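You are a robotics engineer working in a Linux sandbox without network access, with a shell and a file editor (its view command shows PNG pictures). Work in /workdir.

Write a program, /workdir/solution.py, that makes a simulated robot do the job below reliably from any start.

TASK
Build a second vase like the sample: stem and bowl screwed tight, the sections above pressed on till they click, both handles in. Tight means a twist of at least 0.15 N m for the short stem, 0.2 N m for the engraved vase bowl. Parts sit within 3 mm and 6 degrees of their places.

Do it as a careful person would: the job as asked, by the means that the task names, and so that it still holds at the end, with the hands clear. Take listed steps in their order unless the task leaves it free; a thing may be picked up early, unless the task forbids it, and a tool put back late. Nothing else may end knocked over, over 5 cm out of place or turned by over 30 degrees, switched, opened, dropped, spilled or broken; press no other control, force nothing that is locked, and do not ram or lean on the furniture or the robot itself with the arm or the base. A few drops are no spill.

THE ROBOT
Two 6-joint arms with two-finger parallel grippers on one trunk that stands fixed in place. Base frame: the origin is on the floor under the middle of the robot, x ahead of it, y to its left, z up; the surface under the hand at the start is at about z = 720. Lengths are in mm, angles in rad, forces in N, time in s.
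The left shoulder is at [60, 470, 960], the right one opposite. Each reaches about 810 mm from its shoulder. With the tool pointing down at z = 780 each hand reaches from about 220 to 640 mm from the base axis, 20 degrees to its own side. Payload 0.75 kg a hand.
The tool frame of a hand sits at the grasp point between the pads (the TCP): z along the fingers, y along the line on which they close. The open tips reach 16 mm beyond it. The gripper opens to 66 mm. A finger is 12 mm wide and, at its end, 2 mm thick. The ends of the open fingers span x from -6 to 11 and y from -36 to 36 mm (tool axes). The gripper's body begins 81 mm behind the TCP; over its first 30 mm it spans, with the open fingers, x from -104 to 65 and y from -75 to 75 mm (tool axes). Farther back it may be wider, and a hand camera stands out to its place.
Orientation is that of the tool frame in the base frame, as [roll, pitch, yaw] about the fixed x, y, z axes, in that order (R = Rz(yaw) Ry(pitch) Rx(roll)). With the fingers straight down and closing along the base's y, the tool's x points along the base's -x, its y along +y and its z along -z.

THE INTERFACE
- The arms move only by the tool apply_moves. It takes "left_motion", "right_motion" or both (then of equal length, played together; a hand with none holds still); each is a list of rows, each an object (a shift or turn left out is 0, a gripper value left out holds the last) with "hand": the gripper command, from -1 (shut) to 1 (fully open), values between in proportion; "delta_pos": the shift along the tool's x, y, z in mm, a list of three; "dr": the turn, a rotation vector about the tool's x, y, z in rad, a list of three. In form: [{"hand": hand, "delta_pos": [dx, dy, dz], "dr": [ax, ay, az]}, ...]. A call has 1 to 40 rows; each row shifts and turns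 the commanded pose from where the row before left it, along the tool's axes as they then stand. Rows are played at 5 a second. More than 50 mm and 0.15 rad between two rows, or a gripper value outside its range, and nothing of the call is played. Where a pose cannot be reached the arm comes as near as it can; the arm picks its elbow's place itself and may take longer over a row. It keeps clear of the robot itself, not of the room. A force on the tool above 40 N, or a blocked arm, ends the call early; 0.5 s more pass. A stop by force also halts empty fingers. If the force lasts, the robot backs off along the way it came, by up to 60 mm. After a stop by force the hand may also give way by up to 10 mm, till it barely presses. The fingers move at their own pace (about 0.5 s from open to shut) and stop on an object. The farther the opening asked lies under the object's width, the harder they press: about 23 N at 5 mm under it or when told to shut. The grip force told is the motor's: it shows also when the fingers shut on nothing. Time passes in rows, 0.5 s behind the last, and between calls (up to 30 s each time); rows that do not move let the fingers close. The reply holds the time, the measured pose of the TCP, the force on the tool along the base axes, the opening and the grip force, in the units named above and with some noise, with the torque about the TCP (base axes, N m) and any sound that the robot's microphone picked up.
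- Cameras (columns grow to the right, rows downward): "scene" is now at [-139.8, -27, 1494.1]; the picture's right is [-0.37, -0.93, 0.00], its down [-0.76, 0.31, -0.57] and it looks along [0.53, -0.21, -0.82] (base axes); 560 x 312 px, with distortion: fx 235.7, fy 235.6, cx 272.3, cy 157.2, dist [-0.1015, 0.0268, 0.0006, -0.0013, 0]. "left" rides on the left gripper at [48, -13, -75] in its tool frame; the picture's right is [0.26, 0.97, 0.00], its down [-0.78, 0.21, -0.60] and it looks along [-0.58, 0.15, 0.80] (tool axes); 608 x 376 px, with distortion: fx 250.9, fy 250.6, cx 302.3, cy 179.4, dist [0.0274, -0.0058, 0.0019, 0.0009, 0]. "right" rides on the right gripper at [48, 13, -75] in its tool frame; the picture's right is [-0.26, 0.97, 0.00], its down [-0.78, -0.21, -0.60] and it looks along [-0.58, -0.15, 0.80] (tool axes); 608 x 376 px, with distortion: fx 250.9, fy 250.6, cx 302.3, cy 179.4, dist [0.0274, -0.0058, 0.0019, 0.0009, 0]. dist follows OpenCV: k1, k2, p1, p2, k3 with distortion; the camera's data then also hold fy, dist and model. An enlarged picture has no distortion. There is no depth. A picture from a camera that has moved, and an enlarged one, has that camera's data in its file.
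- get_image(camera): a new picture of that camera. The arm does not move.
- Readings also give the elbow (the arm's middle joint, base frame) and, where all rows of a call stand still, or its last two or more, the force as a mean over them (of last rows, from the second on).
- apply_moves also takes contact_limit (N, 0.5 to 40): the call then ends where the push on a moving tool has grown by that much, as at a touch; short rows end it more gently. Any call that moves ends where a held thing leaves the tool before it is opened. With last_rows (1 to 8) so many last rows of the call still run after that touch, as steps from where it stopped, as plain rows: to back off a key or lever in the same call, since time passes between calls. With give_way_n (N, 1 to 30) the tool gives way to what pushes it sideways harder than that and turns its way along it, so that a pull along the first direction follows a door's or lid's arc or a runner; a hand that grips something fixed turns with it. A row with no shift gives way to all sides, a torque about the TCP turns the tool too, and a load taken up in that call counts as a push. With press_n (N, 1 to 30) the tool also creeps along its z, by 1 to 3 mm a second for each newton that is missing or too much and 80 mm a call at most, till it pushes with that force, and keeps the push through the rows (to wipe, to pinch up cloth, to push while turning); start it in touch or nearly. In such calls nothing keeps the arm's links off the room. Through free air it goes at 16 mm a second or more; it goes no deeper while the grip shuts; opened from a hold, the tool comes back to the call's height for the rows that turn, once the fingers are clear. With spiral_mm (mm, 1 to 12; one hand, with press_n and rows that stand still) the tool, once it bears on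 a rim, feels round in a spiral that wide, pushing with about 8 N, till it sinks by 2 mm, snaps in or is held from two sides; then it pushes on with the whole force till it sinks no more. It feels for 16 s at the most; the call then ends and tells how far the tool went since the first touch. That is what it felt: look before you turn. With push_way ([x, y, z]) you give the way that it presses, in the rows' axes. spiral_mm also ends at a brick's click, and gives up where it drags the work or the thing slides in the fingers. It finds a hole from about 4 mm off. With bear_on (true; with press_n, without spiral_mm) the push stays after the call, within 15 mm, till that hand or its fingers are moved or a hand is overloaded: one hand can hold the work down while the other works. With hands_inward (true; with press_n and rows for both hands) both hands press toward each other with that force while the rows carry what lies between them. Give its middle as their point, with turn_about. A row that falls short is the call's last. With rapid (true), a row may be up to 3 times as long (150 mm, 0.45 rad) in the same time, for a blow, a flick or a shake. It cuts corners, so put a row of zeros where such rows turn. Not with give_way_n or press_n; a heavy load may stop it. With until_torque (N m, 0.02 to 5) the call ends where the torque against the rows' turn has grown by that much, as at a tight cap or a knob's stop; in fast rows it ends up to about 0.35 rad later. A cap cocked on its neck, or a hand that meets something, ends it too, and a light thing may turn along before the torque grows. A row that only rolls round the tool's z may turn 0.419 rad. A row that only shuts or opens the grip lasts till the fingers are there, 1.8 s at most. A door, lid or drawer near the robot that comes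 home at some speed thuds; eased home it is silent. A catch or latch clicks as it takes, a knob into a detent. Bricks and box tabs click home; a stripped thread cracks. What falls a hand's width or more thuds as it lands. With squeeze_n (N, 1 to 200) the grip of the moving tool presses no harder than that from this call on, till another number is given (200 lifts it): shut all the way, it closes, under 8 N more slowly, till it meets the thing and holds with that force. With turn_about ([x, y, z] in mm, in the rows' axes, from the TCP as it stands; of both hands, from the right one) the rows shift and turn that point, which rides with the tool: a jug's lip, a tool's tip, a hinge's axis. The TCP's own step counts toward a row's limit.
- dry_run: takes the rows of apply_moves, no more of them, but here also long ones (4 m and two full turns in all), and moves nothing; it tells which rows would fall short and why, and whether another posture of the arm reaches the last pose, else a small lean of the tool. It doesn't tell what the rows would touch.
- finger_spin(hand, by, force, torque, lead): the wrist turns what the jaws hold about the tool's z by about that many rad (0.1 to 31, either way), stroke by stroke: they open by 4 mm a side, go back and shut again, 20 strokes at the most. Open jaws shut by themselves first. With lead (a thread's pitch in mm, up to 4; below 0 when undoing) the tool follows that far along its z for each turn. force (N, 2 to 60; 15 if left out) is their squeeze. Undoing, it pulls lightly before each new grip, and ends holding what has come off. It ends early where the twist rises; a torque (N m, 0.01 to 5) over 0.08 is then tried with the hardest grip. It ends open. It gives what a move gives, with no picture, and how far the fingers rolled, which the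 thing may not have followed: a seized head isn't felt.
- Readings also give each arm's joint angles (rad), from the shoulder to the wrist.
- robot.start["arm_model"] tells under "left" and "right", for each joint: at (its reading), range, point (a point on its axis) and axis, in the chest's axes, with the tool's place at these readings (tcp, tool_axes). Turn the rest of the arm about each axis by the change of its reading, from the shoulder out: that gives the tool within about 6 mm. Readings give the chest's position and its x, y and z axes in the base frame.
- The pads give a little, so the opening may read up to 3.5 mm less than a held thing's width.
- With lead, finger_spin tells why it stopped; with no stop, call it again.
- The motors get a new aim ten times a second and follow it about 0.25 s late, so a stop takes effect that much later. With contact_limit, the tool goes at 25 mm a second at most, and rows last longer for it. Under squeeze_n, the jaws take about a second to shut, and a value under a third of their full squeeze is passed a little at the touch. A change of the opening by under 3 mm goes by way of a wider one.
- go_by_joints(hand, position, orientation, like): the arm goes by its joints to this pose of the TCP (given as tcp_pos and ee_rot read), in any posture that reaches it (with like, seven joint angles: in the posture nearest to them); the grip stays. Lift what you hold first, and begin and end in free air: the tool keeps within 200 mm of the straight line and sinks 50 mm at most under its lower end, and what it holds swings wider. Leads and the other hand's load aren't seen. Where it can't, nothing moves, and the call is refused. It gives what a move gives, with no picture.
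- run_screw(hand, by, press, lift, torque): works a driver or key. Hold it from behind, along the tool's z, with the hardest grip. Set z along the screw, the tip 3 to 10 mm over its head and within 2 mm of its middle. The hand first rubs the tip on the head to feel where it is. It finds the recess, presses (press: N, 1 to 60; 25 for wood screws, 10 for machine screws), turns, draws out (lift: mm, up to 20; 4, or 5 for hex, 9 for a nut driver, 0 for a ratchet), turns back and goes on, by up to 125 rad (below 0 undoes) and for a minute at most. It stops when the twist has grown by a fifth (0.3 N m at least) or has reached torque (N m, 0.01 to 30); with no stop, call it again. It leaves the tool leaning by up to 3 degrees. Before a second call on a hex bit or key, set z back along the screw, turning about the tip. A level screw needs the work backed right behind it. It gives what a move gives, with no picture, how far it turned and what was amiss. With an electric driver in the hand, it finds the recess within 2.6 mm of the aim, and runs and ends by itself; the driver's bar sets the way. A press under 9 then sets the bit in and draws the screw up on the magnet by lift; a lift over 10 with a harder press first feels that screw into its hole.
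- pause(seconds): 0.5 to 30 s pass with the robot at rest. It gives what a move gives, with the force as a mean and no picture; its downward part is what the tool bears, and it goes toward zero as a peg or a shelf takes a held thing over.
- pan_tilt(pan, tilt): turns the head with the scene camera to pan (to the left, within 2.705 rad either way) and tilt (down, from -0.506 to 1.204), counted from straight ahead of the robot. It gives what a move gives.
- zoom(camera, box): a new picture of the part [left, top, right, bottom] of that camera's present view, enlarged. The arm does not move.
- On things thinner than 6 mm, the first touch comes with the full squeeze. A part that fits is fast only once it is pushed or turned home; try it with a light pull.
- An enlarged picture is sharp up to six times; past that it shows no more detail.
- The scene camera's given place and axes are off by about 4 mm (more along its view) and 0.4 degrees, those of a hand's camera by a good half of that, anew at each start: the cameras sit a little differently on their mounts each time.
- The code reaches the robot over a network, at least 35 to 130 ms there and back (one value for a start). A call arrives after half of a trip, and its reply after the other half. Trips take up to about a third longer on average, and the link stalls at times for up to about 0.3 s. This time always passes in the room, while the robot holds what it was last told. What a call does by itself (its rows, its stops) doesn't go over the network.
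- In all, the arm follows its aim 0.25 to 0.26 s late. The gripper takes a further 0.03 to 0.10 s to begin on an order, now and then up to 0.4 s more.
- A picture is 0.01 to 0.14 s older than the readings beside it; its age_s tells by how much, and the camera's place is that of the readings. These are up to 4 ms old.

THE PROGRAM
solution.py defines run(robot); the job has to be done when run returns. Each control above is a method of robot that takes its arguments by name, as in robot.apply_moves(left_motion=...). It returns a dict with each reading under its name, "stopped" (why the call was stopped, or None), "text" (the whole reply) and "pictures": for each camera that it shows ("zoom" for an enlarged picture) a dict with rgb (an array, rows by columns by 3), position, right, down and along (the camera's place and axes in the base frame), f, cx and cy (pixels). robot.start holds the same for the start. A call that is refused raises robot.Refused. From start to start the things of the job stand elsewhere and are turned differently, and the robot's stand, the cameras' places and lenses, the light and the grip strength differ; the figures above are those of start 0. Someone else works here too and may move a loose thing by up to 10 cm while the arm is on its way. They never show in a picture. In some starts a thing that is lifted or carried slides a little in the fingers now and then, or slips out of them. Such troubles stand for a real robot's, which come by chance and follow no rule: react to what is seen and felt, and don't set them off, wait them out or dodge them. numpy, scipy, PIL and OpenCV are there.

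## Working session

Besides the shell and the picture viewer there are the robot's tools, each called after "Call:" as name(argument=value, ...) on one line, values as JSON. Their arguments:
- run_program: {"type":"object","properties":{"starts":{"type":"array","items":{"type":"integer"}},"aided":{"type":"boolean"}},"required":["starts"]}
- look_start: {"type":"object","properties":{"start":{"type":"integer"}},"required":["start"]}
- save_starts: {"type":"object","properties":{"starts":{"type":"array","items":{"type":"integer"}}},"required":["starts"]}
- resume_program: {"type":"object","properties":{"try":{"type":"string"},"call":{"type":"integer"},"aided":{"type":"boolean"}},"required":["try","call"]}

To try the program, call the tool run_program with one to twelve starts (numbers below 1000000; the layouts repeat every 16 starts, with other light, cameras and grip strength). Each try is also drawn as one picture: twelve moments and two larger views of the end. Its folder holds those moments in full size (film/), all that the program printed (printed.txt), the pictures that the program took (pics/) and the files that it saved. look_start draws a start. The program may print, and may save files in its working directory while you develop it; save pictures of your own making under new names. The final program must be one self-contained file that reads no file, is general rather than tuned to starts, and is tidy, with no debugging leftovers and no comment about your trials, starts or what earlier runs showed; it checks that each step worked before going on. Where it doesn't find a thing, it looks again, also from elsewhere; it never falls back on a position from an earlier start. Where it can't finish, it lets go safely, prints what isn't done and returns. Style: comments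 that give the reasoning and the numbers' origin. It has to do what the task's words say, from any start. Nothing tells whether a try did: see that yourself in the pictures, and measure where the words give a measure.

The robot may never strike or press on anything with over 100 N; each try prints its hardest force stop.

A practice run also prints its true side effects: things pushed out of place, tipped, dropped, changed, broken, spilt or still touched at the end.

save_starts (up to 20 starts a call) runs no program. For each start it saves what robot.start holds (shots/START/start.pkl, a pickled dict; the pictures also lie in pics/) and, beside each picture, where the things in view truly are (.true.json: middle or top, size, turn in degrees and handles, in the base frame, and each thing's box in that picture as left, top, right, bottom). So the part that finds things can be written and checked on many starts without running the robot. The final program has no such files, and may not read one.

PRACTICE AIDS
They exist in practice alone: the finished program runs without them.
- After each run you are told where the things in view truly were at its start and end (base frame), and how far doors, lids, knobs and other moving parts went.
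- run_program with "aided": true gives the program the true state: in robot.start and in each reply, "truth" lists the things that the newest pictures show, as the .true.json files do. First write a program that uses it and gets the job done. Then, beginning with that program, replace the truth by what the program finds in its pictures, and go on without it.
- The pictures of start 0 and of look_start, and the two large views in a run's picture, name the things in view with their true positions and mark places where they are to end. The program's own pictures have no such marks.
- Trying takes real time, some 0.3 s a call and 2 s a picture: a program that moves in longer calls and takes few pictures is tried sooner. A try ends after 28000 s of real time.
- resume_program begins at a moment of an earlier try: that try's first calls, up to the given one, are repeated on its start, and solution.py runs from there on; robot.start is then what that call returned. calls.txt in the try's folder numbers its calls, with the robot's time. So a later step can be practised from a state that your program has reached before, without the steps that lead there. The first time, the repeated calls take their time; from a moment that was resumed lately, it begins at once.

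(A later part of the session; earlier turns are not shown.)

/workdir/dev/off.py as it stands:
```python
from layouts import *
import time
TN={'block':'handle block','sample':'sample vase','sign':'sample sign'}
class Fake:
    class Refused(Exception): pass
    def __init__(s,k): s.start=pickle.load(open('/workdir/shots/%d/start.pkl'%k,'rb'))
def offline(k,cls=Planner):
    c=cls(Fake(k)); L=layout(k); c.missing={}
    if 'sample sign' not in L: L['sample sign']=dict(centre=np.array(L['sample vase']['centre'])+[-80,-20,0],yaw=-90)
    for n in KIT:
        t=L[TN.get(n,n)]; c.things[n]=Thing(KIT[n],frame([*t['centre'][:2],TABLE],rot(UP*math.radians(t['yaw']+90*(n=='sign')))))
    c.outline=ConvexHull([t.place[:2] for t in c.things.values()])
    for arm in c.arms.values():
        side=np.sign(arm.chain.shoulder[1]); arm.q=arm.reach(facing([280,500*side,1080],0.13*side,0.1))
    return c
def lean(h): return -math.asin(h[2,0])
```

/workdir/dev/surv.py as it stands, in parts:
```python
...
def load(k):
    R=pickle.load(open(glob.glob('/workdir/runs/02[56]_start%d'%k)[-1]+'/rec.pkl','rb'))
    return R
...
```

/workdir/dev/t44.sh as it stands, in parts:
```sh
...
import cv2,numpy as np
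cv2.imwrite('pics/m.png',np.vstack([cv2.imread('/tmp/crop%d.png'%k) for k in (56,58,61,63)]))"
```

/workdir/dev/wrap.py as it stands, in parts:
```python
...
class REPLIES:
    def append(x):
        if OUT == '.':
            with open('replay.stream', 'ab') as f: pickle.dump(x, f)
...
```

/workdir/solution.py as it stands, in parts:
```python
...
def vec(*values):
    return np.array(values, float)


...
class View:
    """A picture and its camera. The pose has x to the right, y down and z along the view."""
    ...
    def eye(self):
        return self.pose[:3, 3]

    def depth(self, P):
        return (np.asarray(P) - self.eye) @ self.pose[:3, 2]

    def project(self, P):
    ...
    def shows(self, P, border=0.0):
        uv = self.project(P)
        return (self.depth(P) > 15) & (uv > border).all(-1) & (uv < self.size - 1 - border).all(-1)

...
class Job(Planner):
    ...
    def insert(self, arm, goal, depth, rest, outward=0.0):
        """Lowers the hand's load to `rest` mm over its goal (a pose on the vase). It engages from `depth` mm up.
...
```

Call:
run_program(starts=[87,88,89,90,91,92,93,94,95,96,97,98], aided=false)

```text
start 87: the program ran to its end; ended at 717 s after 235 calls; force stops 0; side effects: none; picture: runs/039_start87/film.png
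truly, at the start (base frame, mm): vase foot middle [397.0, 107.0, 741.0], turned 58.0 degrees; black foot bead middle [490.0, 86.0, 725.0], turned 131.0 degrees; scroll handle middle [345.0, -68.0, 773.0], turned -101.0 degrees; scroll handle middle [290.0, -58.0, 773.0], turned -101.0 degrees; short stem middle [263.0, 46.0, 740.0], turned -37.0 degrees; engraved vase bowl middle [465.0, -10.0, 748.0], turned -42.0 degrees; copper band middle [279.0, 235.0, 731.0], turned 143.0 degrees; lugged shoulder middle [382.0, 458.0, 745.0], turned 88.0 degrees; copper collar middle [330.0, 356.0, 730.0], turned 100.0 degrees; black neck middle [425.0, 195.0, 741.0], turned -110.0 degrees; round knop middle [286.0, 106.0, 734.0], turned -37.0 degrees; fluted mouth middle [414.0, 284.0, 743.0], turned 3.0 degrees; sample vase middle [455.0, -165.0, 864.0], turned -90.0 degrees; handle block middle [319.0, -56.0, 732.0], turned -11.0 degrees; sample sign middle [375.0, -185.0, 733.0], turned -90.0 degrees; spanner middle [570.0, 250.0, 725.0], turned -85.0 degrees
truly, at the end (base frame, mm): vase foot middle [358.0, 79.0, 741.0], turned 52.0 degrees; black foot bead middle [512.0, -1.0, 725.0], turned 130.0 degrees; scroll handle middle [345.0, -68.0, 773.0], turned -101.0 degrees; scroll handle middle [290.0, -58.0, 773.0], turned -101.0 degrees; short stem middle [263.0, 46.0, 740.0], turned -37.0 degrees; engraved vase bowl middle [465.0, -10.0, 748.0], turned -42.0 degrees; copper band middle [279.0, 235.0, 731.0], turned 143.0 degrees; lugged shoulder middle [382.0, 458.0, 745.0], turned 88.0 degrees; copper collar middle [330.0, 356.0, 730.0], turned 100.0 degrees; black neck middle [425.0, 195.0, 741.0], turned -110.0 degrees; round knop middle [476.0, 160.0, 734.0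], turned -15.0 degrees; fluted mouth middle [414.0, 284.0, 743.0], turned 3.0 degrees
Trouble: the bead is not where it was
Trouble: cannot find: bead
Trouble: cannot find: bead
Trouble: cannot find: bead
Not done: put on the bead; put on the stem; screw the stem tight; put on the bowl; screw the bowl tight; put on the band; put on the shoulder; put on the collar; put on the neck; put on the knop; put on the mouth; put in the first handle; put in the second handle; put the block back; check the vase

start 88: the program ran to its end; ended at 1642 s after 857 calls; force stops 0; side effects: none; picture: runs/039_start88/film.png
truly, at the start (base frame, mm): vase foot middle [487.0, 88.0, 741.0], turned 175.0 degrees; black foot bead middle [445.0, -11.0, 725.0], turned 63.0 degrees; scroll handle middle [400.0, -97.0, 773.0], turned -89.0 degrees; scroll handle middle [344.0, -99.0, 773.0], turned -89.0 degrees; short stem middle [318.0, 49.0, 740.0], turned 122.0 degrees; engraved vase bowl middle [580.0, 238.0, 748.0], turned 124.0 degrees; copper band middle [377.0, 254.0, 731.0], turned -149.0 degrees; lugged shoulder middle [464.0, 341.0, 745.0], turned 2.0 degrees; copper collar middle [507.0, 253.0, 730.0], turned 3.0 degrees; black neck middle [558.0, 313.0, 741.0], turned -14.0 degrees; round knop middle [412.0, 135.0, 734.0], turned -158.0 degrees; fluted mouth middle [447.0, 442.0, 743.0], turned -94.0 degrees; handle block middle [372.0, -91.0, 732.0], turned 1.0 degrees; sample vase middle [555.0, -165.0, 864.0], turned -90.0 degrees; sample sign middle [475.0, -185.0, 733.0], turned -90.0 degrees; spanner middle [670.0, 250.0, 725.0], turned -85.0 degrees
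truly, at the end (base frame, mm): vase foot middle [345.0, 113.0, 741.0], turned -177.0 degrees; black foot bead middle [344.0, 113.0, 747.0], turned 38.0 degrees; scroll handle middle [359.0, 149.0, 905.0], turned 67.0 degrees; scroll handle middle [329.0, 77.0, 905.0], turned -113.0 degrees; short stem middle [345.0, 113.0, 772.0], turned -175.0 degrees; engraved vase bowl middle [345.0, 113.0, 810.0], turned -180.0 degrees; copper band middle [345.0, 113.0, 843.0], turned 15.0 degrees; lugged shoulder middle [345.0, 113.0, 873.0], turned 67.0 degrees; copper collar middle [345.0, 113.0, 902.0], turned 174.0 degrees; black neck middle [345.0, 113.0, 927.0], turned 142.0 degrees; round knop middle [345.0, 113.0, 956.0], turned -63.0 degrees; fluted mouth middle [345.0, 113.0, 986.0], turned 68.0 degrees
Trouble: the left arm stopped: stopped in row 5 (left hand): the held thing left the tool; the commanded pose is now the measured one
The vase is built.

start 89: the program ran to its end; ended at 1539 s after 779 calls; force stops 0; side effects: none; picture: runs/039_start89/film.png
truly, at the start (base frame, mm): vase foot middle [492.0, -8.0, 741.0], turned -171.0 degrees; black foot bead middle [347.0, 34.0, 725.0], turned -19.0 degrees; scroll handle middle [406.0, -139.0, 773.0], turned -76.0 degrees; scroll handle middle [351.0, -153.0, 773.0], turned -76.0 degrees; short stem middle [338.0, 100.0, 740.0], turned 7.0 degrees; engraved vase bowl middle [581.0, -91.0, 748.0], turned -170.0 degrees; copper band middle [562.0, 97.0, 731.0], turned -146.0 degrees; lugged shoulder middle [462.0, 230.0, 745.0], turned 137.0 degrees; copper collar middle [395.0, 110.0, 730.0], turned 171.0 degrees; black neck middle [508.0, 368.0, 741.0], turned 54.0 degrees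; round knop middle [405.0, 52.0, 734.0], turned 80.0 degrees; fluted mouth middle [401.0, 331.0, 743.0], turned 122.0 degrees; handle block middle [377.0, -140.0, 732.0], turned 14.0 degrees; sample vase middle [555.0, -215.0, 864.0], turned -90.0 degrees; sample sign middle [475.0, -235.0, 733.0], turned -90.0 degrees
truly, at the end (base frame, mm): vase foot middle [361.0, 134.0, 741.0], turned 59.0 degrees; black foot bead middle [361.0, 133.0, 747.0], turned 75.0 degrees; scroll handle middle [372.0, 171.0, 905.0], turned 74.0 degrees; scroll handle middle [350.0, 96.0, 905.0], turned -106.0 degrees; short stem middle [361.0, 134.0, 772.0], turned 51.0 degrees; engraved vase bowl middle [361.0, 134.0, 810.0], turned 46.0 degrees; copper band middle [361.0, 134.0, 843.0], turned 68.0 degrees; lugged shoulder middle [361.0, 134.0, 873.0], turned -106.0 degrees; copper collar middle [361.0, 134.0, 902.0], turned -20.0 degrees; black neck middle [361.0, 134.0, 927.0], turned -152.0 degrees; round knop middle [361.0, 134.0, 956.0], turned -112.0 degrees; fluted mouth middle [361.0, 134.0, 986.0], turned -61.0 degrees
The vase is built.

start 90: the program ran to its end; ended at 1519 s after 791 calls; force stops 0; side effects: none; picture: runs/039_start90/film.png
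truly, at the start (base frame, mm): vase foot middle [437.0, 90.0, 741.0], turned 53.0 degrees; black foot bead middle [239.0, 37.0, 725.0], turned 172.0 degrees; scroll handle middle [292.0, -97.0, 773.0], turned -82.0 degrees; scroll handle middle [237.0, -105.0, 773.0], turned -82.0 degrees; short stem middle [401.0, 187.0, 740.0], turned 153.0 degrees; engraved vase bowl middle [407.0, -30.0, 748.0], turned -25.0 degrees; copper band middle [282.0, 256.0, 731.0], turned 8.0 degrees; lugged shoulder middle [462.0, 316.0, 745.0], turned 24.0 degrees; copper collar middle [328.0, 141.0, 730.0], turned 117.0 degrees; black neck middle [253.0, 186.0, 741.0], turned -65.0 degrees; round knop middle [305.0, 52.0, 734.0], turned -128.0 degrees; fluted mouth middle [365.0, 432.0, 743.0], turned -55.0 degrees; sample vase middle [455.0, -165.0, 864.0], turned -90.0 degrees; handle block middle [264.0, -94.0, 732.0], turned 8.0 degrees; sample sign middle [375.0, -185.0, 733.0], turned -90.0 degrees; spanner middle [570.0, 250.0, 725.0], turned -85.0 degrees
truly, at the end (base frame, mm): vase foot middle [373.0, 116.0, 741.0], turned 131.0 degrees; black foot bead middle [373.0, 116.0, 747.0], turned -157.0 degrees; scroll handle middle [388.0, 151.0, 905.0], turned 66.0 degrees; scroll handle middle [357.0, 80.0, 905.0], turned -114.0 degrees; short stem middle [373.0, 116.0, 772.0], turned -118.0 degrees; engraved vase bowl middle [373.0, 116.0, 810.0], turned 107.0 degrees; copper band middle [372.0, 116.0, 843.0], turned -148.0 degrees; lugged shoulder middle [372.0, 116.0, 873.0], turned -114.0 degrees; copper collar middle [372.0, 116.0, 902.0], turned -54.0 degrees; black neck middle [372.0, 116.0, 927.0], turned 35.0 degrees; round knop middle [372.0, 116.0, 956.0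], turned -86.0 degrees; fluted mouth middle [372.0, 116.0, 986.0], turned 66.0 degrees
The vase is built.

start 91: the program ran to its end; ended at 1576 s after 813 calls; force stops 0; side effects: none; picture: runs/039_start91/film.png
truly, at the start (base frame, mm): vase foot middle [489.0, 54.0, 741.0], turned 155.0 degrees; black foot bead middle [419.0, -56.0, 725.0], turned 16.0 degrees; scroll handle middle [473.0, -171.0, 773.0], turned -101.0 degrees; scroll handle middle [418.0, -160.0, 773.0], turned -101.0 degrees; short stem middle [364.0, 46.0, 740.0], turned 151.0 degrees; engraved vase bowl middle [337.0, -75.0, 748.0], turned -80.0 degrees; copper band middle [321.0, 170.0, 731.0], turned -178.0 degrees; lugged shoulder middle [342.0, 297.0, 745.0], turned 166.0 degrees; copper collar middle [488.0, 253.0, 730.0], turned 162.0 degrees; black neck middle [425.0, 292.0, 741.0], turned -142.0 degrees; round knop middle [485.0, -60.0, 734.0], turned 23.0 degrees; fluted mouth middle [436.0, 182.0, 743.0], turned 166.0 degrees; handle block middle [447.0, -158.0, 732.0], turned -11.0 degrees; sample vase middle [505.0, -265.0, 864.0], turned -90.0 degrees; sample sign middle [425.0, -285.0, 733.0], turned -90.0 degrees; spanner middle [620.0, 150.0, 725.0], turned -85.0 degrees
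truly, at the end (base frame, mm): vase foot middle [335.0, 113.0, 741.0], turned -141.0 degrees; black foot bead middle [335.0, 113.0, 747.0], turned 1.0 degrees; scroll handle middle [343.0, 151.0, 905.0], turned 77.0 degrees; scroll handle middle [326.0, 76.0, 905.0], turned -102.0 degrees; short stem middle [335.0, 113.0, 772.0], turned -153.0 degrees; engraved vase bowl middle [335.0, 113.0, 810.0], turned 71.0 degrees; copper band middle [335.0, 113.0, 843.0], turned 25.0 degrees; lugged shoulder middle [335.0, 113.0, 873.0], turned -103.0 degrees; copper collar middle [335.0, 113.0, 902.0], turned -58.0 degrees; black neck middle [335.0, 113.0, 927.0], turned 27.0 degrees; round knop middle [335.0, 113.0, 956.0], turned -62.0 degrees; fluted mouth middle [335.0, 113.0, 986.0], turned -13.0 degrees; sample vase middle [505.0, -265.0, 864.0], turned -90.0 degrees; sample sign middle [425.0, -285.0, 733.0], turned -90.0 degrees
The vase is built.

start 92: the program ran to its end; ended at 1328 s after 736 calls; force stops 0; side effects: none; picture: runs/039_start92/film.png
truly, at the start (base frame, mm): vase foot middle [374.0, 132.0, 741.0], turned 11.0 degrees; black foot bead middle [288.0, 150.0, 725.0], turned 17.0 degrees; scroll handle middle [358.0, -103.0, 773.0], turned -107.0 degrees; scroll handle middle [304.0, -86.0, 773.0], turned -107.0 degrees; short stem middle [445.0, 243.0, 740.0], turned 109.0 degrees; engraved vase bowl middle [510.0, 185.0, 748.0], turned 2.0 degrees; copper band middle [306.0, 284.0, 731.0], turned -141.0 degrees; lugged shoulder middle [460.0, 442.0, 745.0], turned -176.0 degrees; copper collar middle [536.0, 301.0, 730.0], turned -131.0 degrees; black neck middle [325.0, 466.0, 741.0], turned -164.0 degrees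; round knop middle [436.0, 354.0, 734.0], turned 30.0 degrees; fluted mouth middle [309.0, 371.0, 743.0], turned -94.0 degrees; handle block middle [333.0, -88.0, 732.0], turned -17.0 degrees; sample vase middle [505.0, -115.0, 864.0], turned -90.0 degrees; sample sign middle [425.0, -135.0, 733.0], turned -90.0 degrees; hammer middle [660.0, 20.0, 736.0], turned -82.0 degrees
truly, at the end (base frame, mm): vase foot middle [332.0, 103.0, 741.0], turned 84.0 degrees; black foot bead middle [332.0, 104.0, 747.0], turned 88.0 degrees; scroll handle middle [338.0, 141.0, 905.0], turned 80.0 degrees; scroll handle middle [325.0, 65.0, 905.0], turned -100.0 degrees; short stem middle [332.0, 103.0, 772.0], turned 135.0 degrees; engraved vase bowl middle [332.0, 103.0, 810.0], turned 118.0 degrees; copper band middle [332.0, 103.0, 843.0], turned 57.0 degrees; lugged shoulder middle [332.0, 103.0, 873.0], turned -100.0 degrees; copper collar middle [332.0, 103.0, 902.0], turned 28.0 degrees; black neck middle [332.0, 103.0, 927.0], turned -21.0 degrees; round knop middle [332.0, 103.0, 956.0], turned -174.0 degrees; fluted mouth middle [332.0, 103.0, 986.0], turned 80.0 degrees
Trouble: the pictures do not show the vase and its part where they should be
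The vase is built.

start 93: the program ran to its end; ended at 1840 s after 968 calls; force stops 0; side effects: none; picture: runs/039_start93/film.png
truly, at the start (base frame, mm): vase foot middle [367.0, -48.0, 741.0], turned -113.0 degrees; black foot bead middle [429.0, 76.0, 725.0], turned 122.0 degrees; scroll handle middle [306.0, -264.0, 773.0], turned -80.0 degrees; scroll handle middle [251.0, -274.0, 773.0], turned -80.0 degrees; short stem middle [456.0, -20.0, 740.0], turned -84.0 degrees; engraved vase bowl middle [331.0, -150.0, 748.0], turned -150.0 degrees; copper band middle [332.0, 89.0, 731.0], turned -20.0 degrees; lugged shoulder middle [281.0, 264.0, 745.0], turned -110.0 degrees; copper collar middle [493.0, 65.0, 730.0], turned 6.0 degrees; black neck middle [387.0, 222.0, 741.0], turned -61.0 degrees; round knop middle [297.0, 169.0, 734.0], turned -2.0 degrees; fluted mouth middle [270.0, -33.0, 743.0], turned 34.0 degrees; sample vase middle [455.0, -315.0, 864.0], turned -90.0 degrees; handle block middle [278.0, -262.0, 732.0], turned 10.0 degrees; sample sign middle [375.0, -335.0, 733.0], turned -90.0 degrees; spanner middle [570.0, 100.0, 725.0], turned -85.0 degrees
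truly, at the end (base frame, mm): vase foot middle [327.0, 97.0, 741.0], turned -145.0 degrees; black foot bead middle [327.0, 97.0, 747.0], turned 175.0 degrees; scroll handle middle [336.0, 135.0, 905.0], turned 76.0 degrees; scroll handle middle [317.0, 59.0, 905.0], turned -105.0 degrees; short stem middle [327.0, 97.0, 772.0], turned -123.0 degrees; engraved vase bowl middle [327.0, 97.0, 810.0], turned -26.0 degrees; copper band middle [327.0, 97.0, 843.0], turned 164.0 degrees; lugged shoulder middle [327.0, 97.0, 873.0], turned -104.0 degrees; copper collar middle [327.0, 97.0, 902.0], turned 177.0 degrees; black neck middle [327.0, 97.0, 927.0], turned 113.0 degrees; round knop middle [327.0, 97.0, 956.0], turned 170.0 degrees; fluted mouth middle [326.0, 97.0, 986.0], turned -149.0 degrees; sample vase middle [455.0, -315.0, 864.0], turned -90.0 degrees; sample sign middle [375.0, -335.0, 733.0], turned -90.0 degrees; handle block middle [279.0, -259.0, 732.0], turned 9.0 degrees; empty sachet middle [512.0, 552.0, 721.0], its own corners [[512.0, 591.0, 722.0], [504.0, 510.0, 721.0], [549.0, 560.0, 720.0], [549.0, 560.0, 720.0]], 100% lying open
Trouble: the knop is not where it was
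Trouble: the fingers stopped at 57 mm instead of 52
Trouble: something is in the way of the right hand
The vase is built.

start 94: the program ran to its end; ended at 1788 s after 987 calls; force stops 0; side effects: none; picture: runs/039_start94/film.png
truly, at the start (base frame, mm): vase foot middle [224.0, 352.0, 741.0], turned -133.0 degrees; black foot bead middle [228.0, 207.0, 725.0], turned -105.0 degrees; scroll handle middle [364.0, -135.0, 773.0], turned -83.0 degrees; scroll handle middle [309.0, -142.0, 773.0], turned -83.0 degrees; short stem middle [405.0, 102.0, 740.0], turned -105.0 degrees; engraved vase bowl middle [429.0, 20.0, 748.0], turned 156.0 degrees; copper band middle [314.0, 214.0, 731.0], turned -174.0 degrees; lugged shoulder middle [259.0, -7.0, 745.0], turned 17.0 degrees; copper collar middle [480.0, 131.0, 730.0], turned -8.0 degrees; black neck middle [353.0, -6.0, 741.0], turned -164.0 degrees; round knop middle [448.0, -168.0, 734.0], turned 113.0 degrees; fluted mouth middle [398.0, 192.0, 743.0], turned -93.0 degrees; handle block middle [336.0, -131.0, 732.0], turned 7.0 degrees; empty sachet middle [512.0, 602.0, 721.0], its own corners [[512.0, 641.0, 722.0], [504.0, 560.0, 721.0], [549.0, 610.0, 720.0], [549.0, 610.0, 720.0]], 100% lying open; spanner middle [570.0, 150.0, 725.0], turned -85.0 degrees; sample vase middle [455.0, -265.0, 864.0], turned -90.0 degrees
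truly, at the end (base frame, mm): vase foot middle [315.0, 106.0, 741.0], turned 80.0 degrees; black foot bead middle [315.0, 106.0, 747.0], turned -117.0 degrees; scroll handle middle [307.0, 69.0, 905.0], turned -101.0 degrees; scroll handle middle [322.0, 144.0, 905.0], turned 79.0 degrees; short stem middle [315.0, 106.0, 772.0], turned -121.0 degrees; engraved vase bowl middle [315.0, 106.0, 810.0], turned -125.0 degrees; copper band middle [315.0, 106.0, 843.0], turned 7.0 degrees; lugged shoulder middle [315.0, 106.0, 873.0], turned 79.0 degrees; copper collar middle [315.0, 106.0, 902.0], turned 172.0 degrees; black neck middle [315.0, 106.0, 927.0], turned 14.0 degrees; round knop middle [315.0, 106.0, 956.0], turned -113.0 degrees; fluted mouth middle [315.0, 106.0, 986.0], turned 78.0 degrees; sample vase middle [455.0, -265.0, 864.0], turned -90.0 degrees; sample sign middle [375.0, -285.0, 733.0], turned -90.0 degrees; empty sachet middle [512.0, 602.0, 721.0], its own corners [[512.0, 641.0, 722.0], [504.0, 560.0, 721.0], [549.0, 610.0, 720.0], [549.0, 610.0, 720.0]], 100% lying open
Trouble: the left arm stopped: stopped in row 3 (left hand): the held thing left the tool; the commanded pose is now the measured one
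Trouble: the part does not come to rest over its place
The vase is built.

start 95: the program ran to its end; ended at 1491 s after 810 calls; force stops 0; side effects: none; picture: runs/039_start95/film.png
truly, at the start (base frame, mm): vase foot middle [443.0, 120.0, 741.0], turned 18.0 degrees; black foot bead middle [305.0, -79.0, 725.0], turned 14.0 degrees; scroll handle middle [305.0, -174.0, 773.0], turned -87.0 degrees; scroll handle middle [249.0, -178.0, 773.0], turned -87.0 degrees; short stem middle [401.0, 382.0, 740.0], turned -123.0 degrees; engraved vase bowl middle [425.0, -24.0, 748.0], turned 81.0 degrees; copper band middle [334.0, 146.0, 731.0], turned 70.0 degrees; lugged shoulder middle [462.0, 232.0, 745.0], turned -55.0 degrees; copper collar middle [232.0, 199.0, 730.0], turned 57.0 degrees; black neck middle [306.0, 29.0, 741.0], turned 121.0 degrees; round knop middle [308.0, 266.0, 734.0], turned 133.0 degrees; fluted mouth middle [312.0, 349.0, 743.0], turned 60.0 degrees; sample vase middle [455.0, -215.0, 864.0], turned -90.0 degrees; handle block middle [277.0, -169.0, 732.0], turned 3.0 degrees; sample sign middle [375.0, -235.0, 733.0], turned -90.0 degrees; spanner middle [570.0, 200.0, 725.0], turned -85.0 degrees
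truly, at the end (base frame, mm): vase foot middle [285.0, 49.0, 741.0], turned 56.0 degrees; black foot bead middle [285.0, 49.0, 747.0], turned 83.0 degrees; scroll handle middle [301.0, 85.0, 905.0], turned 67.0 degrees; scroll handle middle [270.0, 13.0, 905.0], turned -113.0 degrees; short stem middle [285.0, 49.0, 772.0], turned -133.0 degrees; engraved vase bowl middle [285.0, 49.0, 810.0], turned -132.0 degrees; copper band middle [285.0, 49.0, 843.0], turned -103.0 degrees; lugged shoulder middle [285.0, 49.0, 873.0], turned 67.0 degrees; copper collar middle [285.0, 49.0, 902.0], turned 156.0 degrees; black neck middle [285.0, 49.0, 927.0], turned -66.0 degrees; round knop middle [285.0, 49.0, 956.0], turned -53.0 degrees; fluted mouth middle [285.0, 49.0, 986.0], turned -113.0 degrees; sample vase middle [455.0, -215.0, 864.0], turned -90.0 degrees
Trouble: the handle stands 2.0 mm over its seat
The vase is built.

start 96: the program ran to its end; ended at 1228 s after 518 calls; force stops 0; side effects: none; picture: runs/039_start96/film.png
truly, at the start (base frame, mm): vase foot middle [467.0, -11.0, 741.0], turned -84.0 degrees; black foot bead middle [481.0, 95.0, 725.0], turned 109.0 degrees; scroll handle middle [519.0, -257.0, 773.0], turned -98.0 degrees; scroll handle middle [464.0, -249.0, 773.0], turned -98.0 degrees; short stem middle [477.0, -99.0, 740.0], turned 179.0 degrees; engraved vase bowl middle [626.0, -154.0, 748.0], turned -176.0 degrees; copper band middle [375.0, 28.0, 731.0], turned 85.0 degrees; lugged shoulder middle [562.0, 83.0, 745.0], turned 176.0 degrees; copper collar middle [543.0, 6.0, 730.0], turned 76.0 degrees; black neck middle [503.0, 227.0, 741.0], turned 90.0 degrees; round knop middle [406.0, -151.0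, 734.0], turned 1.0 degrees; fluted mouth middle [548.0, 166.0, 743.0], turned -94.0 degrees; handle block middle [493.0, -246.0, 732.0], turned -8.0 degrees; sample vase middle [605.0, -315.0, 864.0], turned -90.0 degrees; sample sign middle [525.0, -335.0, 733.0], turned -90.0 degrees
truly, at the end (base frame, mm): vase foot middle [393.0, 126.0, 741.0], turned -170.0 degrees; black foot bead middle [392.0, 127.0, 747.0], turned -15.0 degrees; scroll handle middle [519.0, -257.0, 773.0], turned -98.0 degrees; scroll handle middle [464.0, -249.0, 773.0], turned -98.0 degrees; short stem middle [393.0, 126.0, 772.0], turned 109.0 degrees; engraved vase bowl middle [393.0, 126.0, 810.0], turned -164.0 degrees; copper band middle [393.0, 126.0, 843.0], turned 91.0 degrees; lugged shoulder middle [631.0, 43.0, 745.0], turned -175.0 degrees; copper collar middle [543.0, 6.0, 730.0], turned 76.0 degrees; black neck middle [503.0, 227.0, 741.0], turned 90.0 degrees; round knop middle [406.0, -151.0, 734.0], turned 1.0 degrees; fluted mouth middle [575.0, 233.0, 738.0], turned -79.0 degrees; sample vase middle [605.0, -315.0, 864.0], turned -90.0 degrees
Trouble: the left arm stopped: stopped in row 14 (left hand): the held thing left the tool; the commanded pose is now the measured one
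Trouble: no hand gets at the shoulder
Trouble: no hand gets at the shoulder
Trouble: no hand gets at the shoulder
Trouble: no hand gets at the shoulder
Trouble: no hand gets at the shoulder
Trouble: no hand gets at the shoulder
Trouble: no hand gets at the shoulder
Trouble: no hand gets at the shoulder
Trouble: no hand gets at the shoulder
Not done: put on the shoulder; put on the collar; put on the neck; put on the knop; put on the mouth; put in the first handle; put in the second handle; put the block back; check the vase

start 97: the program ran to its end; ended at 1606 s after 834 calls; force stops 0; side effects: none; picture: runs/039_start97/film.png
truly, at the start (base frame, mm): vase foot middle [375.0, -125.0, 741.0], turned 25.0 degrees; black foot bead middle [597.0, -67.0, 725.0], turned -107.0 degrees; scroll handle middle [436.0, -258.0, 773.0], turned -94.0 degrees; scroll handle middle [380.0, -254.0, 773.0], turned -94.0 degrees; short stem middle [462.0, 48.0, 740.0], turned -71.0 degrees; engraved vase bowl middle [562.0, -201.0, 748.0], turned 84.0 degrees; copper band middle [386.0, 24.0, 731.0], turned -52.0 degrees; lugged shoulder middle [405.0, 253.0, 745.0], turned 40.0 degrees; copper collar middle [531.0, 121.0, 730.0], turned 89.0 degrees; black neck middle [438.0, 173.0, 741.0], turned -13.0 degrees; round knop middle [358.0, -329.0, 734.0], turned -109.0 degrees; fluted mouth middle [481.0, -71.0, 743.0], turned 156.0 degrees; sample vase middle [555.0, -315.0, 864.0], turned -90.0 degrees; handle block middle [409.0, -249.0, 732.0], turned -4.0 degrees; sample sign middle [475.0, -335.0, 733.0], turned -90.0 degrees; spanner middle [670.0, 100.0, 725.0], turned -85.0 degrees
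truly, at the end (base frame, mm): vase foot middle [380.0, 119.0, 741.0], turned -16.0 degrees; black foot bead middle [381.0, 119.0, 747.0], turned -114.0 degrees; scroll handle middle [365.0, 84.0, 905.0], turned -114.0 degrees; scroll handle middle [396.0, 155.0, 905.0], turned 66.0 degrees; short stem middle [380.0, 119.0, 772.0], turned -25.0 degrees; engraved vase bowl middle [380.0, 119.0, 810.0], turned -37.0 degrees; copper band middle [380.0, 119.0, 843.0], turned 123.0 degrees; lugged shoulder middle [380.0, 119.0, 873.0], turned -114.0 degrees; copper collar middle [380.0, 119.0, 902.0], turned -94.0 degrees; black neck middle [380.0, 119.0, 927.0], turned -123.0 degrees; round knop middle [380.0, 119.0, 956.0], turned 8.0 degrees; fluted mouth middle [380.0, 119.0, 986.0], turned -24.0 degrees; sample vase middle [555.0, -315.0, 864.0], turned -90.0 degrees; sample sign middle [475.0, -335.0, 733.0], turned -90.0 degrees
The vase is built.

start 98: the program ran to its end; ended at 1485 s after 760 calls; force stops 0; side effects: none; picture: runs/039_start98/film.png
truly, at the start (base frame, mm): vase foot middle [522.0, 40.0, 741.0], turned -105.0 degrees; black foot bead middle [336.0, -266.0, 725.0], turned 67.0 degrees; scroll handle middle [439.0, -132.0, 773.0], turned -117.0 degrees; scroll handle middle [389.0, -107.0, 773.0], turned -117.0 degrees; short stem middle [407.0, 40.0, 740.0], turned -83.0 degrees; engraved vase bowl middle [532.0, -89.0, 748.0], turned -120.0 degrees; copper band middle [323.0, 73.0, 731.0], turned -84.0 degrees; lugged shoulder middle [374.0, 284.0, 745.0], turned 25.0 degrees; copper collar middle [436.0, -21.0, 730.0], turned -113.0 degrees; black neck middle [563.0, 345.0, 741.0], turned -119.0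 degrees; round knop middle [463.0, 211.0, 734.0], turned -129.0 degrees; fluted mouth middle [321.0, 197.0, 743.0], turned -87.0 degrees; handle block middle [418.0, -113.0, 732.0], turned -27.0 degrees; sample vase middle [555.0, -215.0, 864.0], turned -90.0 degrees; spanner middle [670.0, 200.0, 725.0], turned -85.0 degrees; sample sign middle [475.0, -235.0, 733.0], turned -90.0 degrees
truly, at the end (base frame, mm): vase foot middle [330.0, 96.0, 741.0], turned -114.0 degrees; black foot bead middle [329.0, 96.0, 747.0], turned -106.0 degrees; scroll handle middle [345.0, 132.0, 905.0], turned 66.0 degrees; scroll handle middle [314.0, 61.0, 905.0], turned -114.0 degrees; short stem middle [330.0, 96.0, 772.0], turned -55.0 degrees; engraved vase bowl middle [330.0, 96.0, 810.0], turned 82.0 degrees; copper band middle [330.0, 96.0, 843.0], turned 101.0 degrees; lugged shoulder middle [330.0, 96.0, 873.0], turned -114.0 degrees; copper collar middle [330.0, 96.0, 902.0], turned 91.0 degrees; black neck middle [330.0, 96.0, 927.0], turned 26.0 degrees; round knop middle [330.0, 96.0, 956.0], turned 31.0 degrees; fluted mouth middle [330.0, 96.0, 986.0], turned -23.0 degrees
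Trouble: the fingers stopped at 0 mm instead of 35
Trouble: the fingers stopped at 0 mm instead of 35
Trouble: the bead is not where it was
Trouble: the fingers stopped at 0 mm instead of 35
The vase is built.
```

```bash
cd /workdir; cp -r src dev/src_v039; cp solution.py dev/solution_v039.py; ls runs/039_start87 ; ls runs/039_start87/pics | wc -l; ls runs/039_start87/pics | head -120 | tr '\n' ' '; echo; head -5 runs/039_start87/calls.txt | cut -c1-200; cat dev/replay.py | head -60
```

```text
calls.txt
film
film.png
pics
printed.txt
solution.py
184
000_left.json 000_left.png 000_right.json 000_right.png 000_scene.json 000_scene.png 004_scene.json 004_scene.png 010_zoom.json 010_zoom.png 011_zoom.json 011_zoom.png 012_zoom.json 012_zoom.png 013_zoom.json 013_zoom.png 014_zoom.json 014_zoom.png 015_zoom.json 015_zoom.png 018_left.json 018_left.png 021_left.json 021_left.png 024_left.json 024_left.png 026_left.json 026_left.png 029_left.json 029_left.png 032_left.json 032_left.png 038_right.json 038_right.png 041_right.json 041_right.png 044_right.json 044_right.png 047_right.json 047_right.png 050_right.json 050_right.png 052_right.json 052_right.png 058_zoom.json 058_zoom.png 079_zoom.json 079_zoom.png 091_zoom.json 091_zoom.png 104_zoom.json 104_zoom.png 114_zoom.json 114_zoom.png 118_zoom.json 118_zoom.png 119_zoom.json 119_zoom.png 120_zoom.json 120_zoom.png 121_zoom.json 121_zoom.png 122_zoom.json 122_zoom.png 123_zoom.json 123_zoom.png 126_left.json 126_left.png 128_left.json 128_left.png 130_left.json 130_left.png 133_left.json 133_left.png 138_right.json 138_right.png 140_right.json 140_right.png 142_right.json 142_right.png 145_right.json 145_right.png 147_right.json 147_right.png 153_left.json 153_left.png 158_right.json 158_right.png 161_left.json 161_left.png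 165_right.json 165_right.png 169_left.json 169_left.png 171_left.json 171_left.png 174_right.json 174_right.png 176_zoom.json 176_zoom.png 177_zoom.json 177_zoom.png 178_zoom.json 178_zoom.png 179_zoom.json 179_zoom.png 180_zoom.json 180_zoom.png 181_zoom.json 181_zoom.png 184_left.json 184_left.png 186_left.json 186_left.png 189_left.json 189_left.png 194_right.json 194_right.png 198_left.json 198_left.png 
1 0.8 s go_by_joints
2 1.6 s go_by_joints
3 2.7 s pan_tilt
4 2.8 s get_image
5 8.2 s apply_moves
# replay.py RUN FIRST [LAST] [own]: replays steps offline against the recorded replies; overlays go to /tmp/ov
import sys,glob,pickle,os,shutil
os.environ['OMP_NUM_THREADS']=os.environ['OPENBLAS_NUM_THREADS']='1'
folder=glob.glob('/workdir/runs/%s'%(sys.argv[1].rstrip('/') if 'start' in sys.argv[1] else sys.argv[1]+'*'))[0]
src=open(folder+'/solution.py').read() if 'own' in sys.argv else ''.join(open(f).read() for f in sorted(glob.glob('/workdir/src/[a-z]_*.py'))+['/workdir/dev/wrap.py'])
open('/tmp/_replay%s.py' % os.environ.get('OV','')[-1:] + '','w').write(src); exec(compile(src,'/tmp/_replay%s.py' % os.environ.get('OV','')[-1:] + '','exec'))
D=pickle.load(open(folder+'/replay.pkl','rb'))
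if 'replies' not in D:
    D['replies']=[]
    with open(folder+'/replay.stream','rb') as f:
        while f.peek(1): D['replies'].append(pickle.load(f))
class Diverged(BaseException): pass
class Fake:
    class Refused(Exception): pass
    def __init__(s,n): s.start=D['start']; s.queue=[r for r in D['replies'] if r[0]>n]
    def __getattr__(s,name):
        def f(**kw):
            if not s.queue or s.queue[0][1]!=name: raise Diverged(name,s.queue[0][:2] if s.queue else None)
            _,_,r=s.queue.pop(0)
            if isinstance(r,str): raise s.Refused(r)
            return {**r,'pictures':{k:{**p,'rgb':cv2.imdecode(p['rgb'],1)} for k,p in r['pictures'].items()}}
        return f
def go():
    global STATE,LAST,OUT
    first=int(sys.argv[2]); n,STATE=D['states'][first]; LAST=int(sys.argv[3]) if len(sys.argv)>3 and sys.argv[3].isdigit() else first+1
    OUT=os.environ.get('OV','/tmp/ov'); shutil.rmtree(OUT,ignore_errors=True); os.makedirs(OUT)
    try: run(Fake(n))
    except Diverged as e: print('diverged',e)
if __name__=='__main__': go()
```

View /workdir/runs/039_start87/film.png

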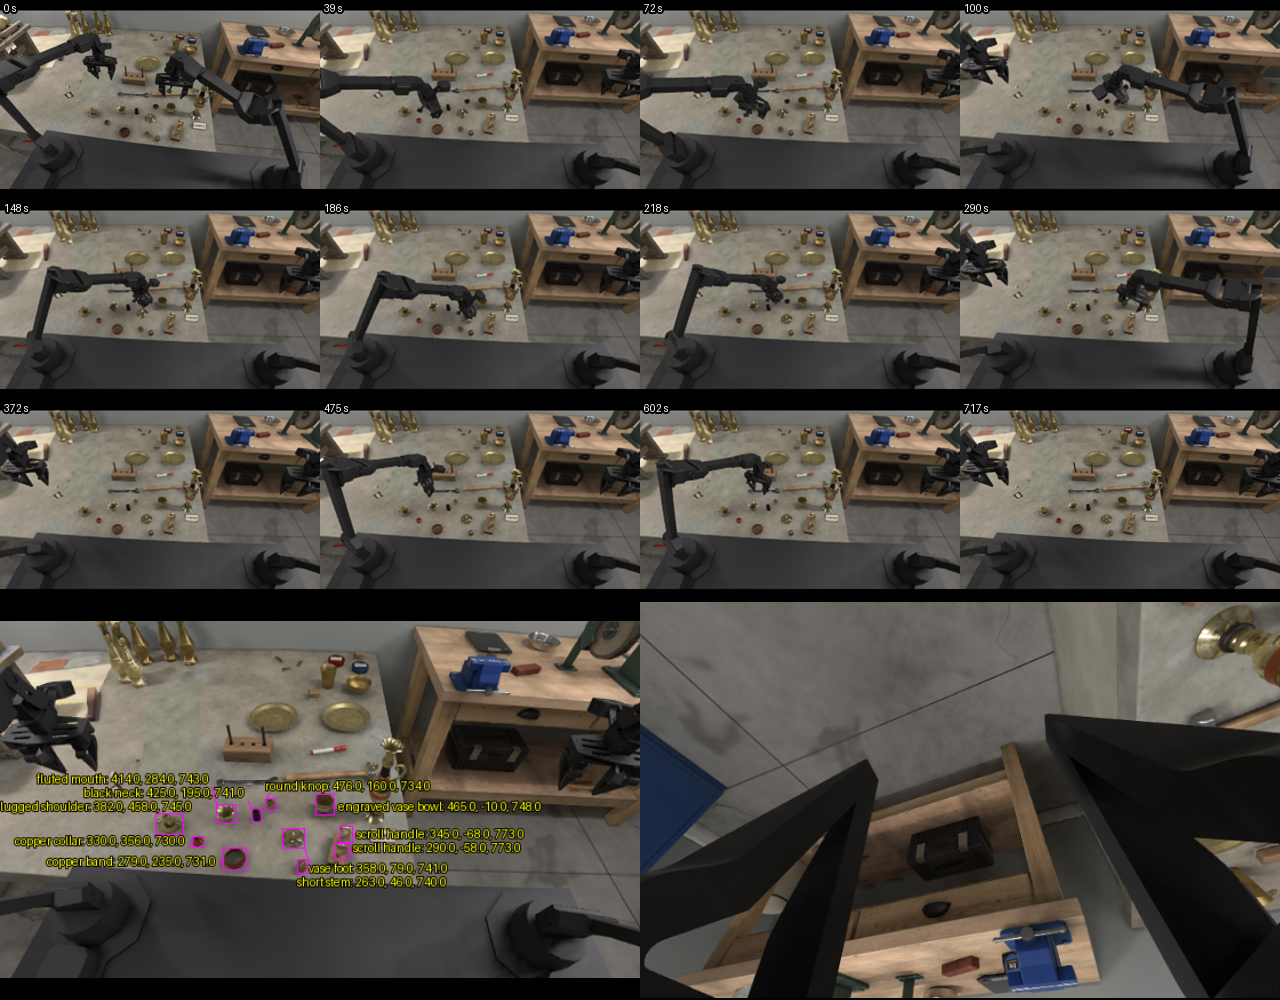

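View /workdir/runs/039_start96/film.png

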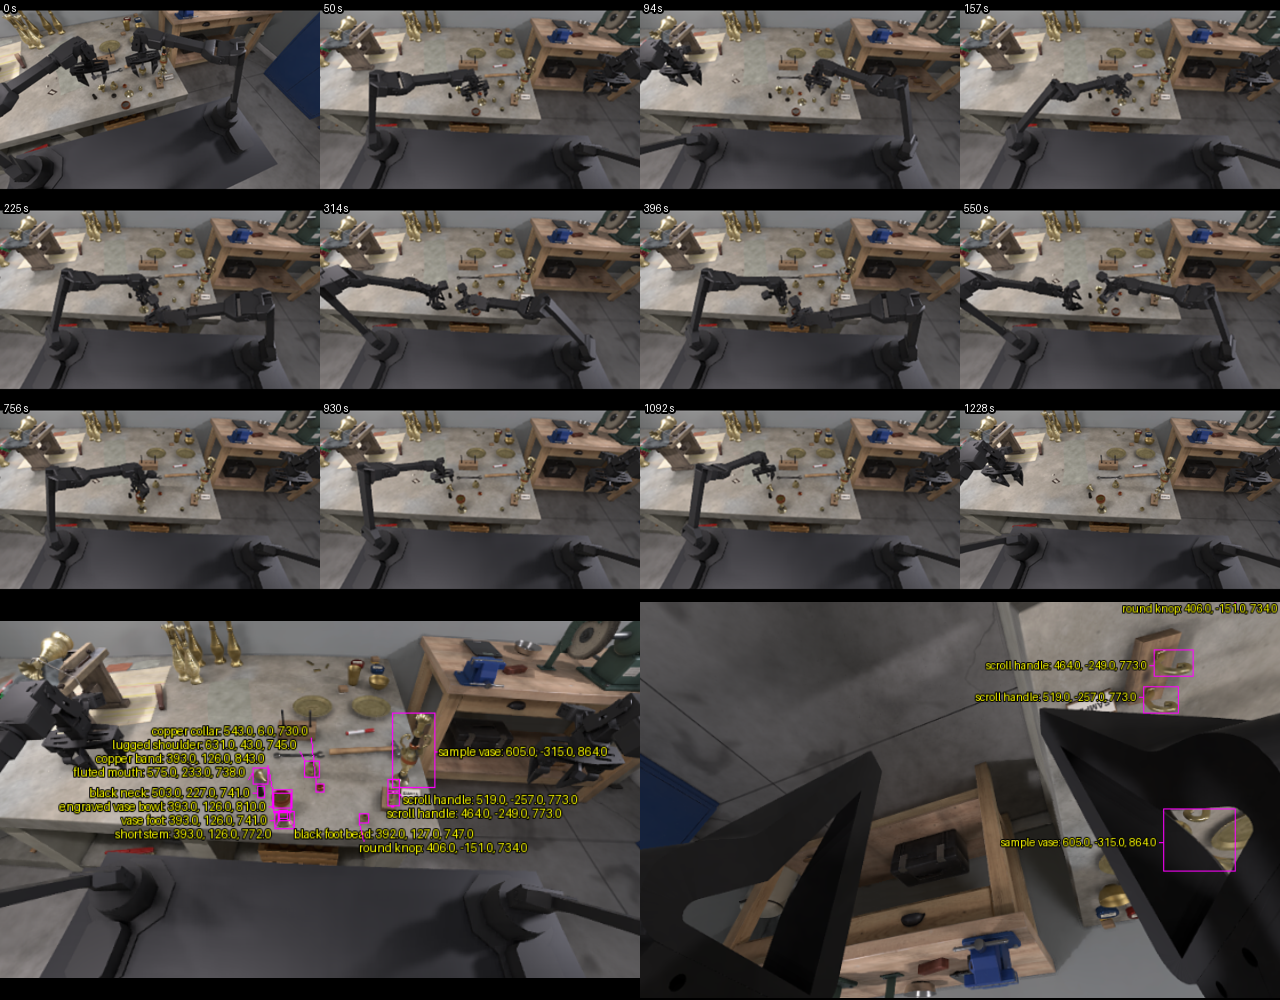

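```bash
cd /workdir; export OMP_NUM_THREADS=1 OPENBLAS_NUM_THREADS=1; cat dev/dry.py | head -70; cat > /tmp/t87.py <<'E'
import sys,glob,json,os
sys.path.insert(0,'/workdir')
from solution import *
tiles=[]
for f in sorted(glob.glob('runs/039_start87/pics/*.json')):
    n=int(os.path.basename(f)[:3])
    if n<124 or 'zoom' in f: continue
    d=json.load(open(f)); im=cv2.imread(f[:-4]+'png'); d['rgb']=im[:,:,::-1]
    v=View(d); P=vec(512,-1,725); uv=v.project(P)
    if v.shows(P,-20):
        print(n,os.path.basename(f),uv.round(),'depth %.0f'%v.depth(P),'eye',v.eye.round())
        im=cv2.copyMakeBorder(im,100,100,100,100,0); x,y=np.int32(uv)+100
        t=cv2.resize(im[y-75:y+75,x-75:x+75],None,fx=2,fy=2); cv2.putText(t,str(n),(3,16),0,0.6,(0,255,255),2); tiles.append(t)
while len(tiles)%5: tiles.append(0*tiles[0])
cv2.imwrite('pics/m.png',np.vstack([np.hstack(tiles[i:i+5]) for i in range(0,len(tiles),5)]))
E
python3 /tmp/t87.py
```

```text
# dry.py K...: runs the whole job on a layout with an ideal robot and ideal eyes
import os
os.environ['OMP_NUM_THREADS']=os.environ['OPENBLAS_NUM_THREADS']='1'
from off import *
import traceback
import layouts
G=Job.seize.__globals__
G['pin_down']=lambda view,thing,others: 1.0*(thing.place[2]<TABLE+5)
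G['track']=lambda *a: (1.0,np.eye(4))
Job.disagreement=lambda *a: np.eye(4)
class IArm(Arm):
    def play(s,poses,opening=None,**o):
        c=s.cell; c.rows+=len(poses); c.calls+=1
        for T in poses:
            s.command=T; q=s.chain.solve(T[None],[s.aim])[0]
            if np.isnan(q).any() or (q<s.chain.range[:,0]).any() or (q>s.chain.range[:,1]).any(): raise Trouble('short')
            s.aim=q
        s.q=s.aim.copy()
        if opening is not None: s.gap=opening
        if s.held is not None: s.held.pose=s.tool@s.hold
    def note_friction(s,*a): pass
    def skim(s,goal,posts):
        path=Arm.skim(s,goal,posts)
        if path is None: s.cell.line.append('(noskim)')
        else:
            z=(s.tool_at(path)@s.hold)[:,2,3]-TABLE
            if z.max()>max(z[0],z[-1])+5: s.cell.line.append('(^%.0f/%.0f)'%(z.max(),z[-1]))
        return path
    def close_on(s,thing,width,squeeze=0): s.gap=s.width=width; s.held=thing; s.carry(thing.pose)
    def press(s,force,rows=2): s.cell.heard='snap'; s.torque=vec(0,0,0.08+0.3*(force>15))
    def touch_down(s): s.shift(-UP*3)
class IJob(Job):
    def survey(s):
        s.rows=s.calls=0; s.line=[]
        for a in s.arms.values(): a.__class__=IArm; a.friction=np.zeros((6,2)); a.aim=a.q.copy(); a.command=a.chain.pose(a.q)
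    def look(s,*a): return None
    def confirm(s,*a): return True
    def regard(s,arm): pass
    def review(s):
        for a in s.arms.values(): s.park(a)
    def inspect(s): s.review()
    def observe(s,arm,joint,first=False):
        return arm.held.pose if arm.held is not None else max(s.vase.bodies(),key=lambda b:b.pose[2,3]).pose
    def lug_error(s,*a): return 0.0
    def lug_view(s): assert s.watch(s.right, apply(s.vase.pose, UP * LUGS_LEVEL), s.left.q) or s.line.append("!!nolugview") or s.park(s.left) and s.watch(s.right, apply(s.vase.pose, UP * LUGS_LEVEL), s.left.q)
    def seize(s,name,g,*a):
        s.line.append('%s:%s%.2f/%.1f'%(name,g.arm.hand[0],lean(g.tool),g.cost) if g.cost>0.9 or g.arm is s.right or name=='foot' else name[:3]); Job.seize(s,name,g,*a)
    def put(s,name,goals): Job.put(s,name,goals); s.line.append('>%s'%s.things[name].place[:2].round().astype(int))
    def watch(s,arm,P,busy):
        q=arm.q; ok=Job.watch(s,arm,P,busy); eye=apply(arm.tool,arm.mount[:3,3])
        if norm(q-arm.q)>0.02 and (norm(eye-P)>310 or unit(eye-P)[2]>0.35): s.line.append('(w%.0f,%.2f)'%(norm(eye-P),unit(eye-P)[2]))
        return ok
    def turn_vase(s,a): s.line.append('turn%.1f'%a); Job.turn_vase(s,a)
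def dry(k,jitter=None):
    c=offline(k,IJob); t=time.time()
    if jitter: jitter(c)
    for what,step,*args in c.steps():
        def logged(*a):
            try: return step(*a)
            except Trouble as e: c.line.append('!![%s: %s %s]'%(what,e,'<'.join(f.name for f in traceback.extract_tb(e.__traceback__)[::-1][:3]))); raise
        try:
            with contextlib.redirect_stdout(None): c.persist(logged,*args)
        except Trouble: c.line.append('FAILED'); break
    print(k,' '.join(c.line),'| %.0fs cpu, %d calls %d rows'%(time.time()-t,c.calls,c.rows),flush=True); return c
if __name__=='__main__':
    for k in map(int,sys.argv[1:]): dry(k)
126 126_left.json [231. 152.] depth 253 eye [352.  71. 923.]
130 130_left.json [278.  10.] depth 186 eye [464.  81. 929.]
138 138_right.json [459. 185.] depth 276 eye [282. -10. 953.]
140 140_right.json [237. 265.] depth 319 eye [ 296. -110.  973.]
145 145_right.json [ 40. 195.] depth 252 eye [ 292. -127.  983.]
147 147_right.json [ 18. 153.] depth 236 eye [258. -53. 964.]
153 153_left.json [303. 231.] depth 269 eye [491. 178. 932.]
158 158_right.json [215. 191.] depth 408 eye [ 313. -331.  921.]
184 184_left.json [183. 125.] depth 280 eye [395. 185. 952.]
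186 186_left.json [259.  88.] depth 258 eye [428. -27. 989.]
198 198_left.json [165. 281.] depth 342 eye [402. 323. 955.]
202 202_right.json [423. 153.] depth 326 eye [238. -62. 954.]
204 204_right.json [325. 208.] depth 379 eye [ 227. -108.  957.]
206 206_right.json [346. 210.] depth 399 eye [ 185. -123.  936.]
209 209_right.json [ 47. 147.] depth 222 eye [290. -66. 940.]
211 211_right.json [240. 193.] depth 467 eye [ 370. -388.  975.]
214 214_right.json [552.  74.] depth 192 eye [348.  31. 948.]
227 227_right.json [ 85. 245.] depth 382 eye [ 271. -370.  983.]
237 237_left.json [389. 103.] depth 210 eye [538. 109. 927.]
239 239_left.json [214. 218.] depth 294 eye [434. 229. 926.]
242 242_left.json [ 81. 195.] depth 262 eye [395. 232. 956.]
244 244_left.json [359. 115.] depth 264 eye [382. 169. 904.]
247 247_right.json [ 82. 147.] depth 262 eye [ 322. -180.  955.]
249 249_right.json [394. 167.] depth 356 eye [ 225. -149.  924.]
251 251_right.json [363. 230.] depth 331 eye [260. -83. 949.]
254 254_right.json [143. 192.] depth 292 eye [ 304. -189.  928.]
256 256_right.json [460. 206.] depth 268 eye [297.  -4. 958.]
263 263_left.json [475. 325.] depth 394 eye [367. 456. 937.]
267 267_right.json [607.  94.] depth 249 eye [ 522. -322.  955.]
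270 270_left.json [379. 328.] depth 501 eye [316. 500. 990.]
274 274_left.json [527. 250.] depth 395 eye [368. 470. 938.]
```

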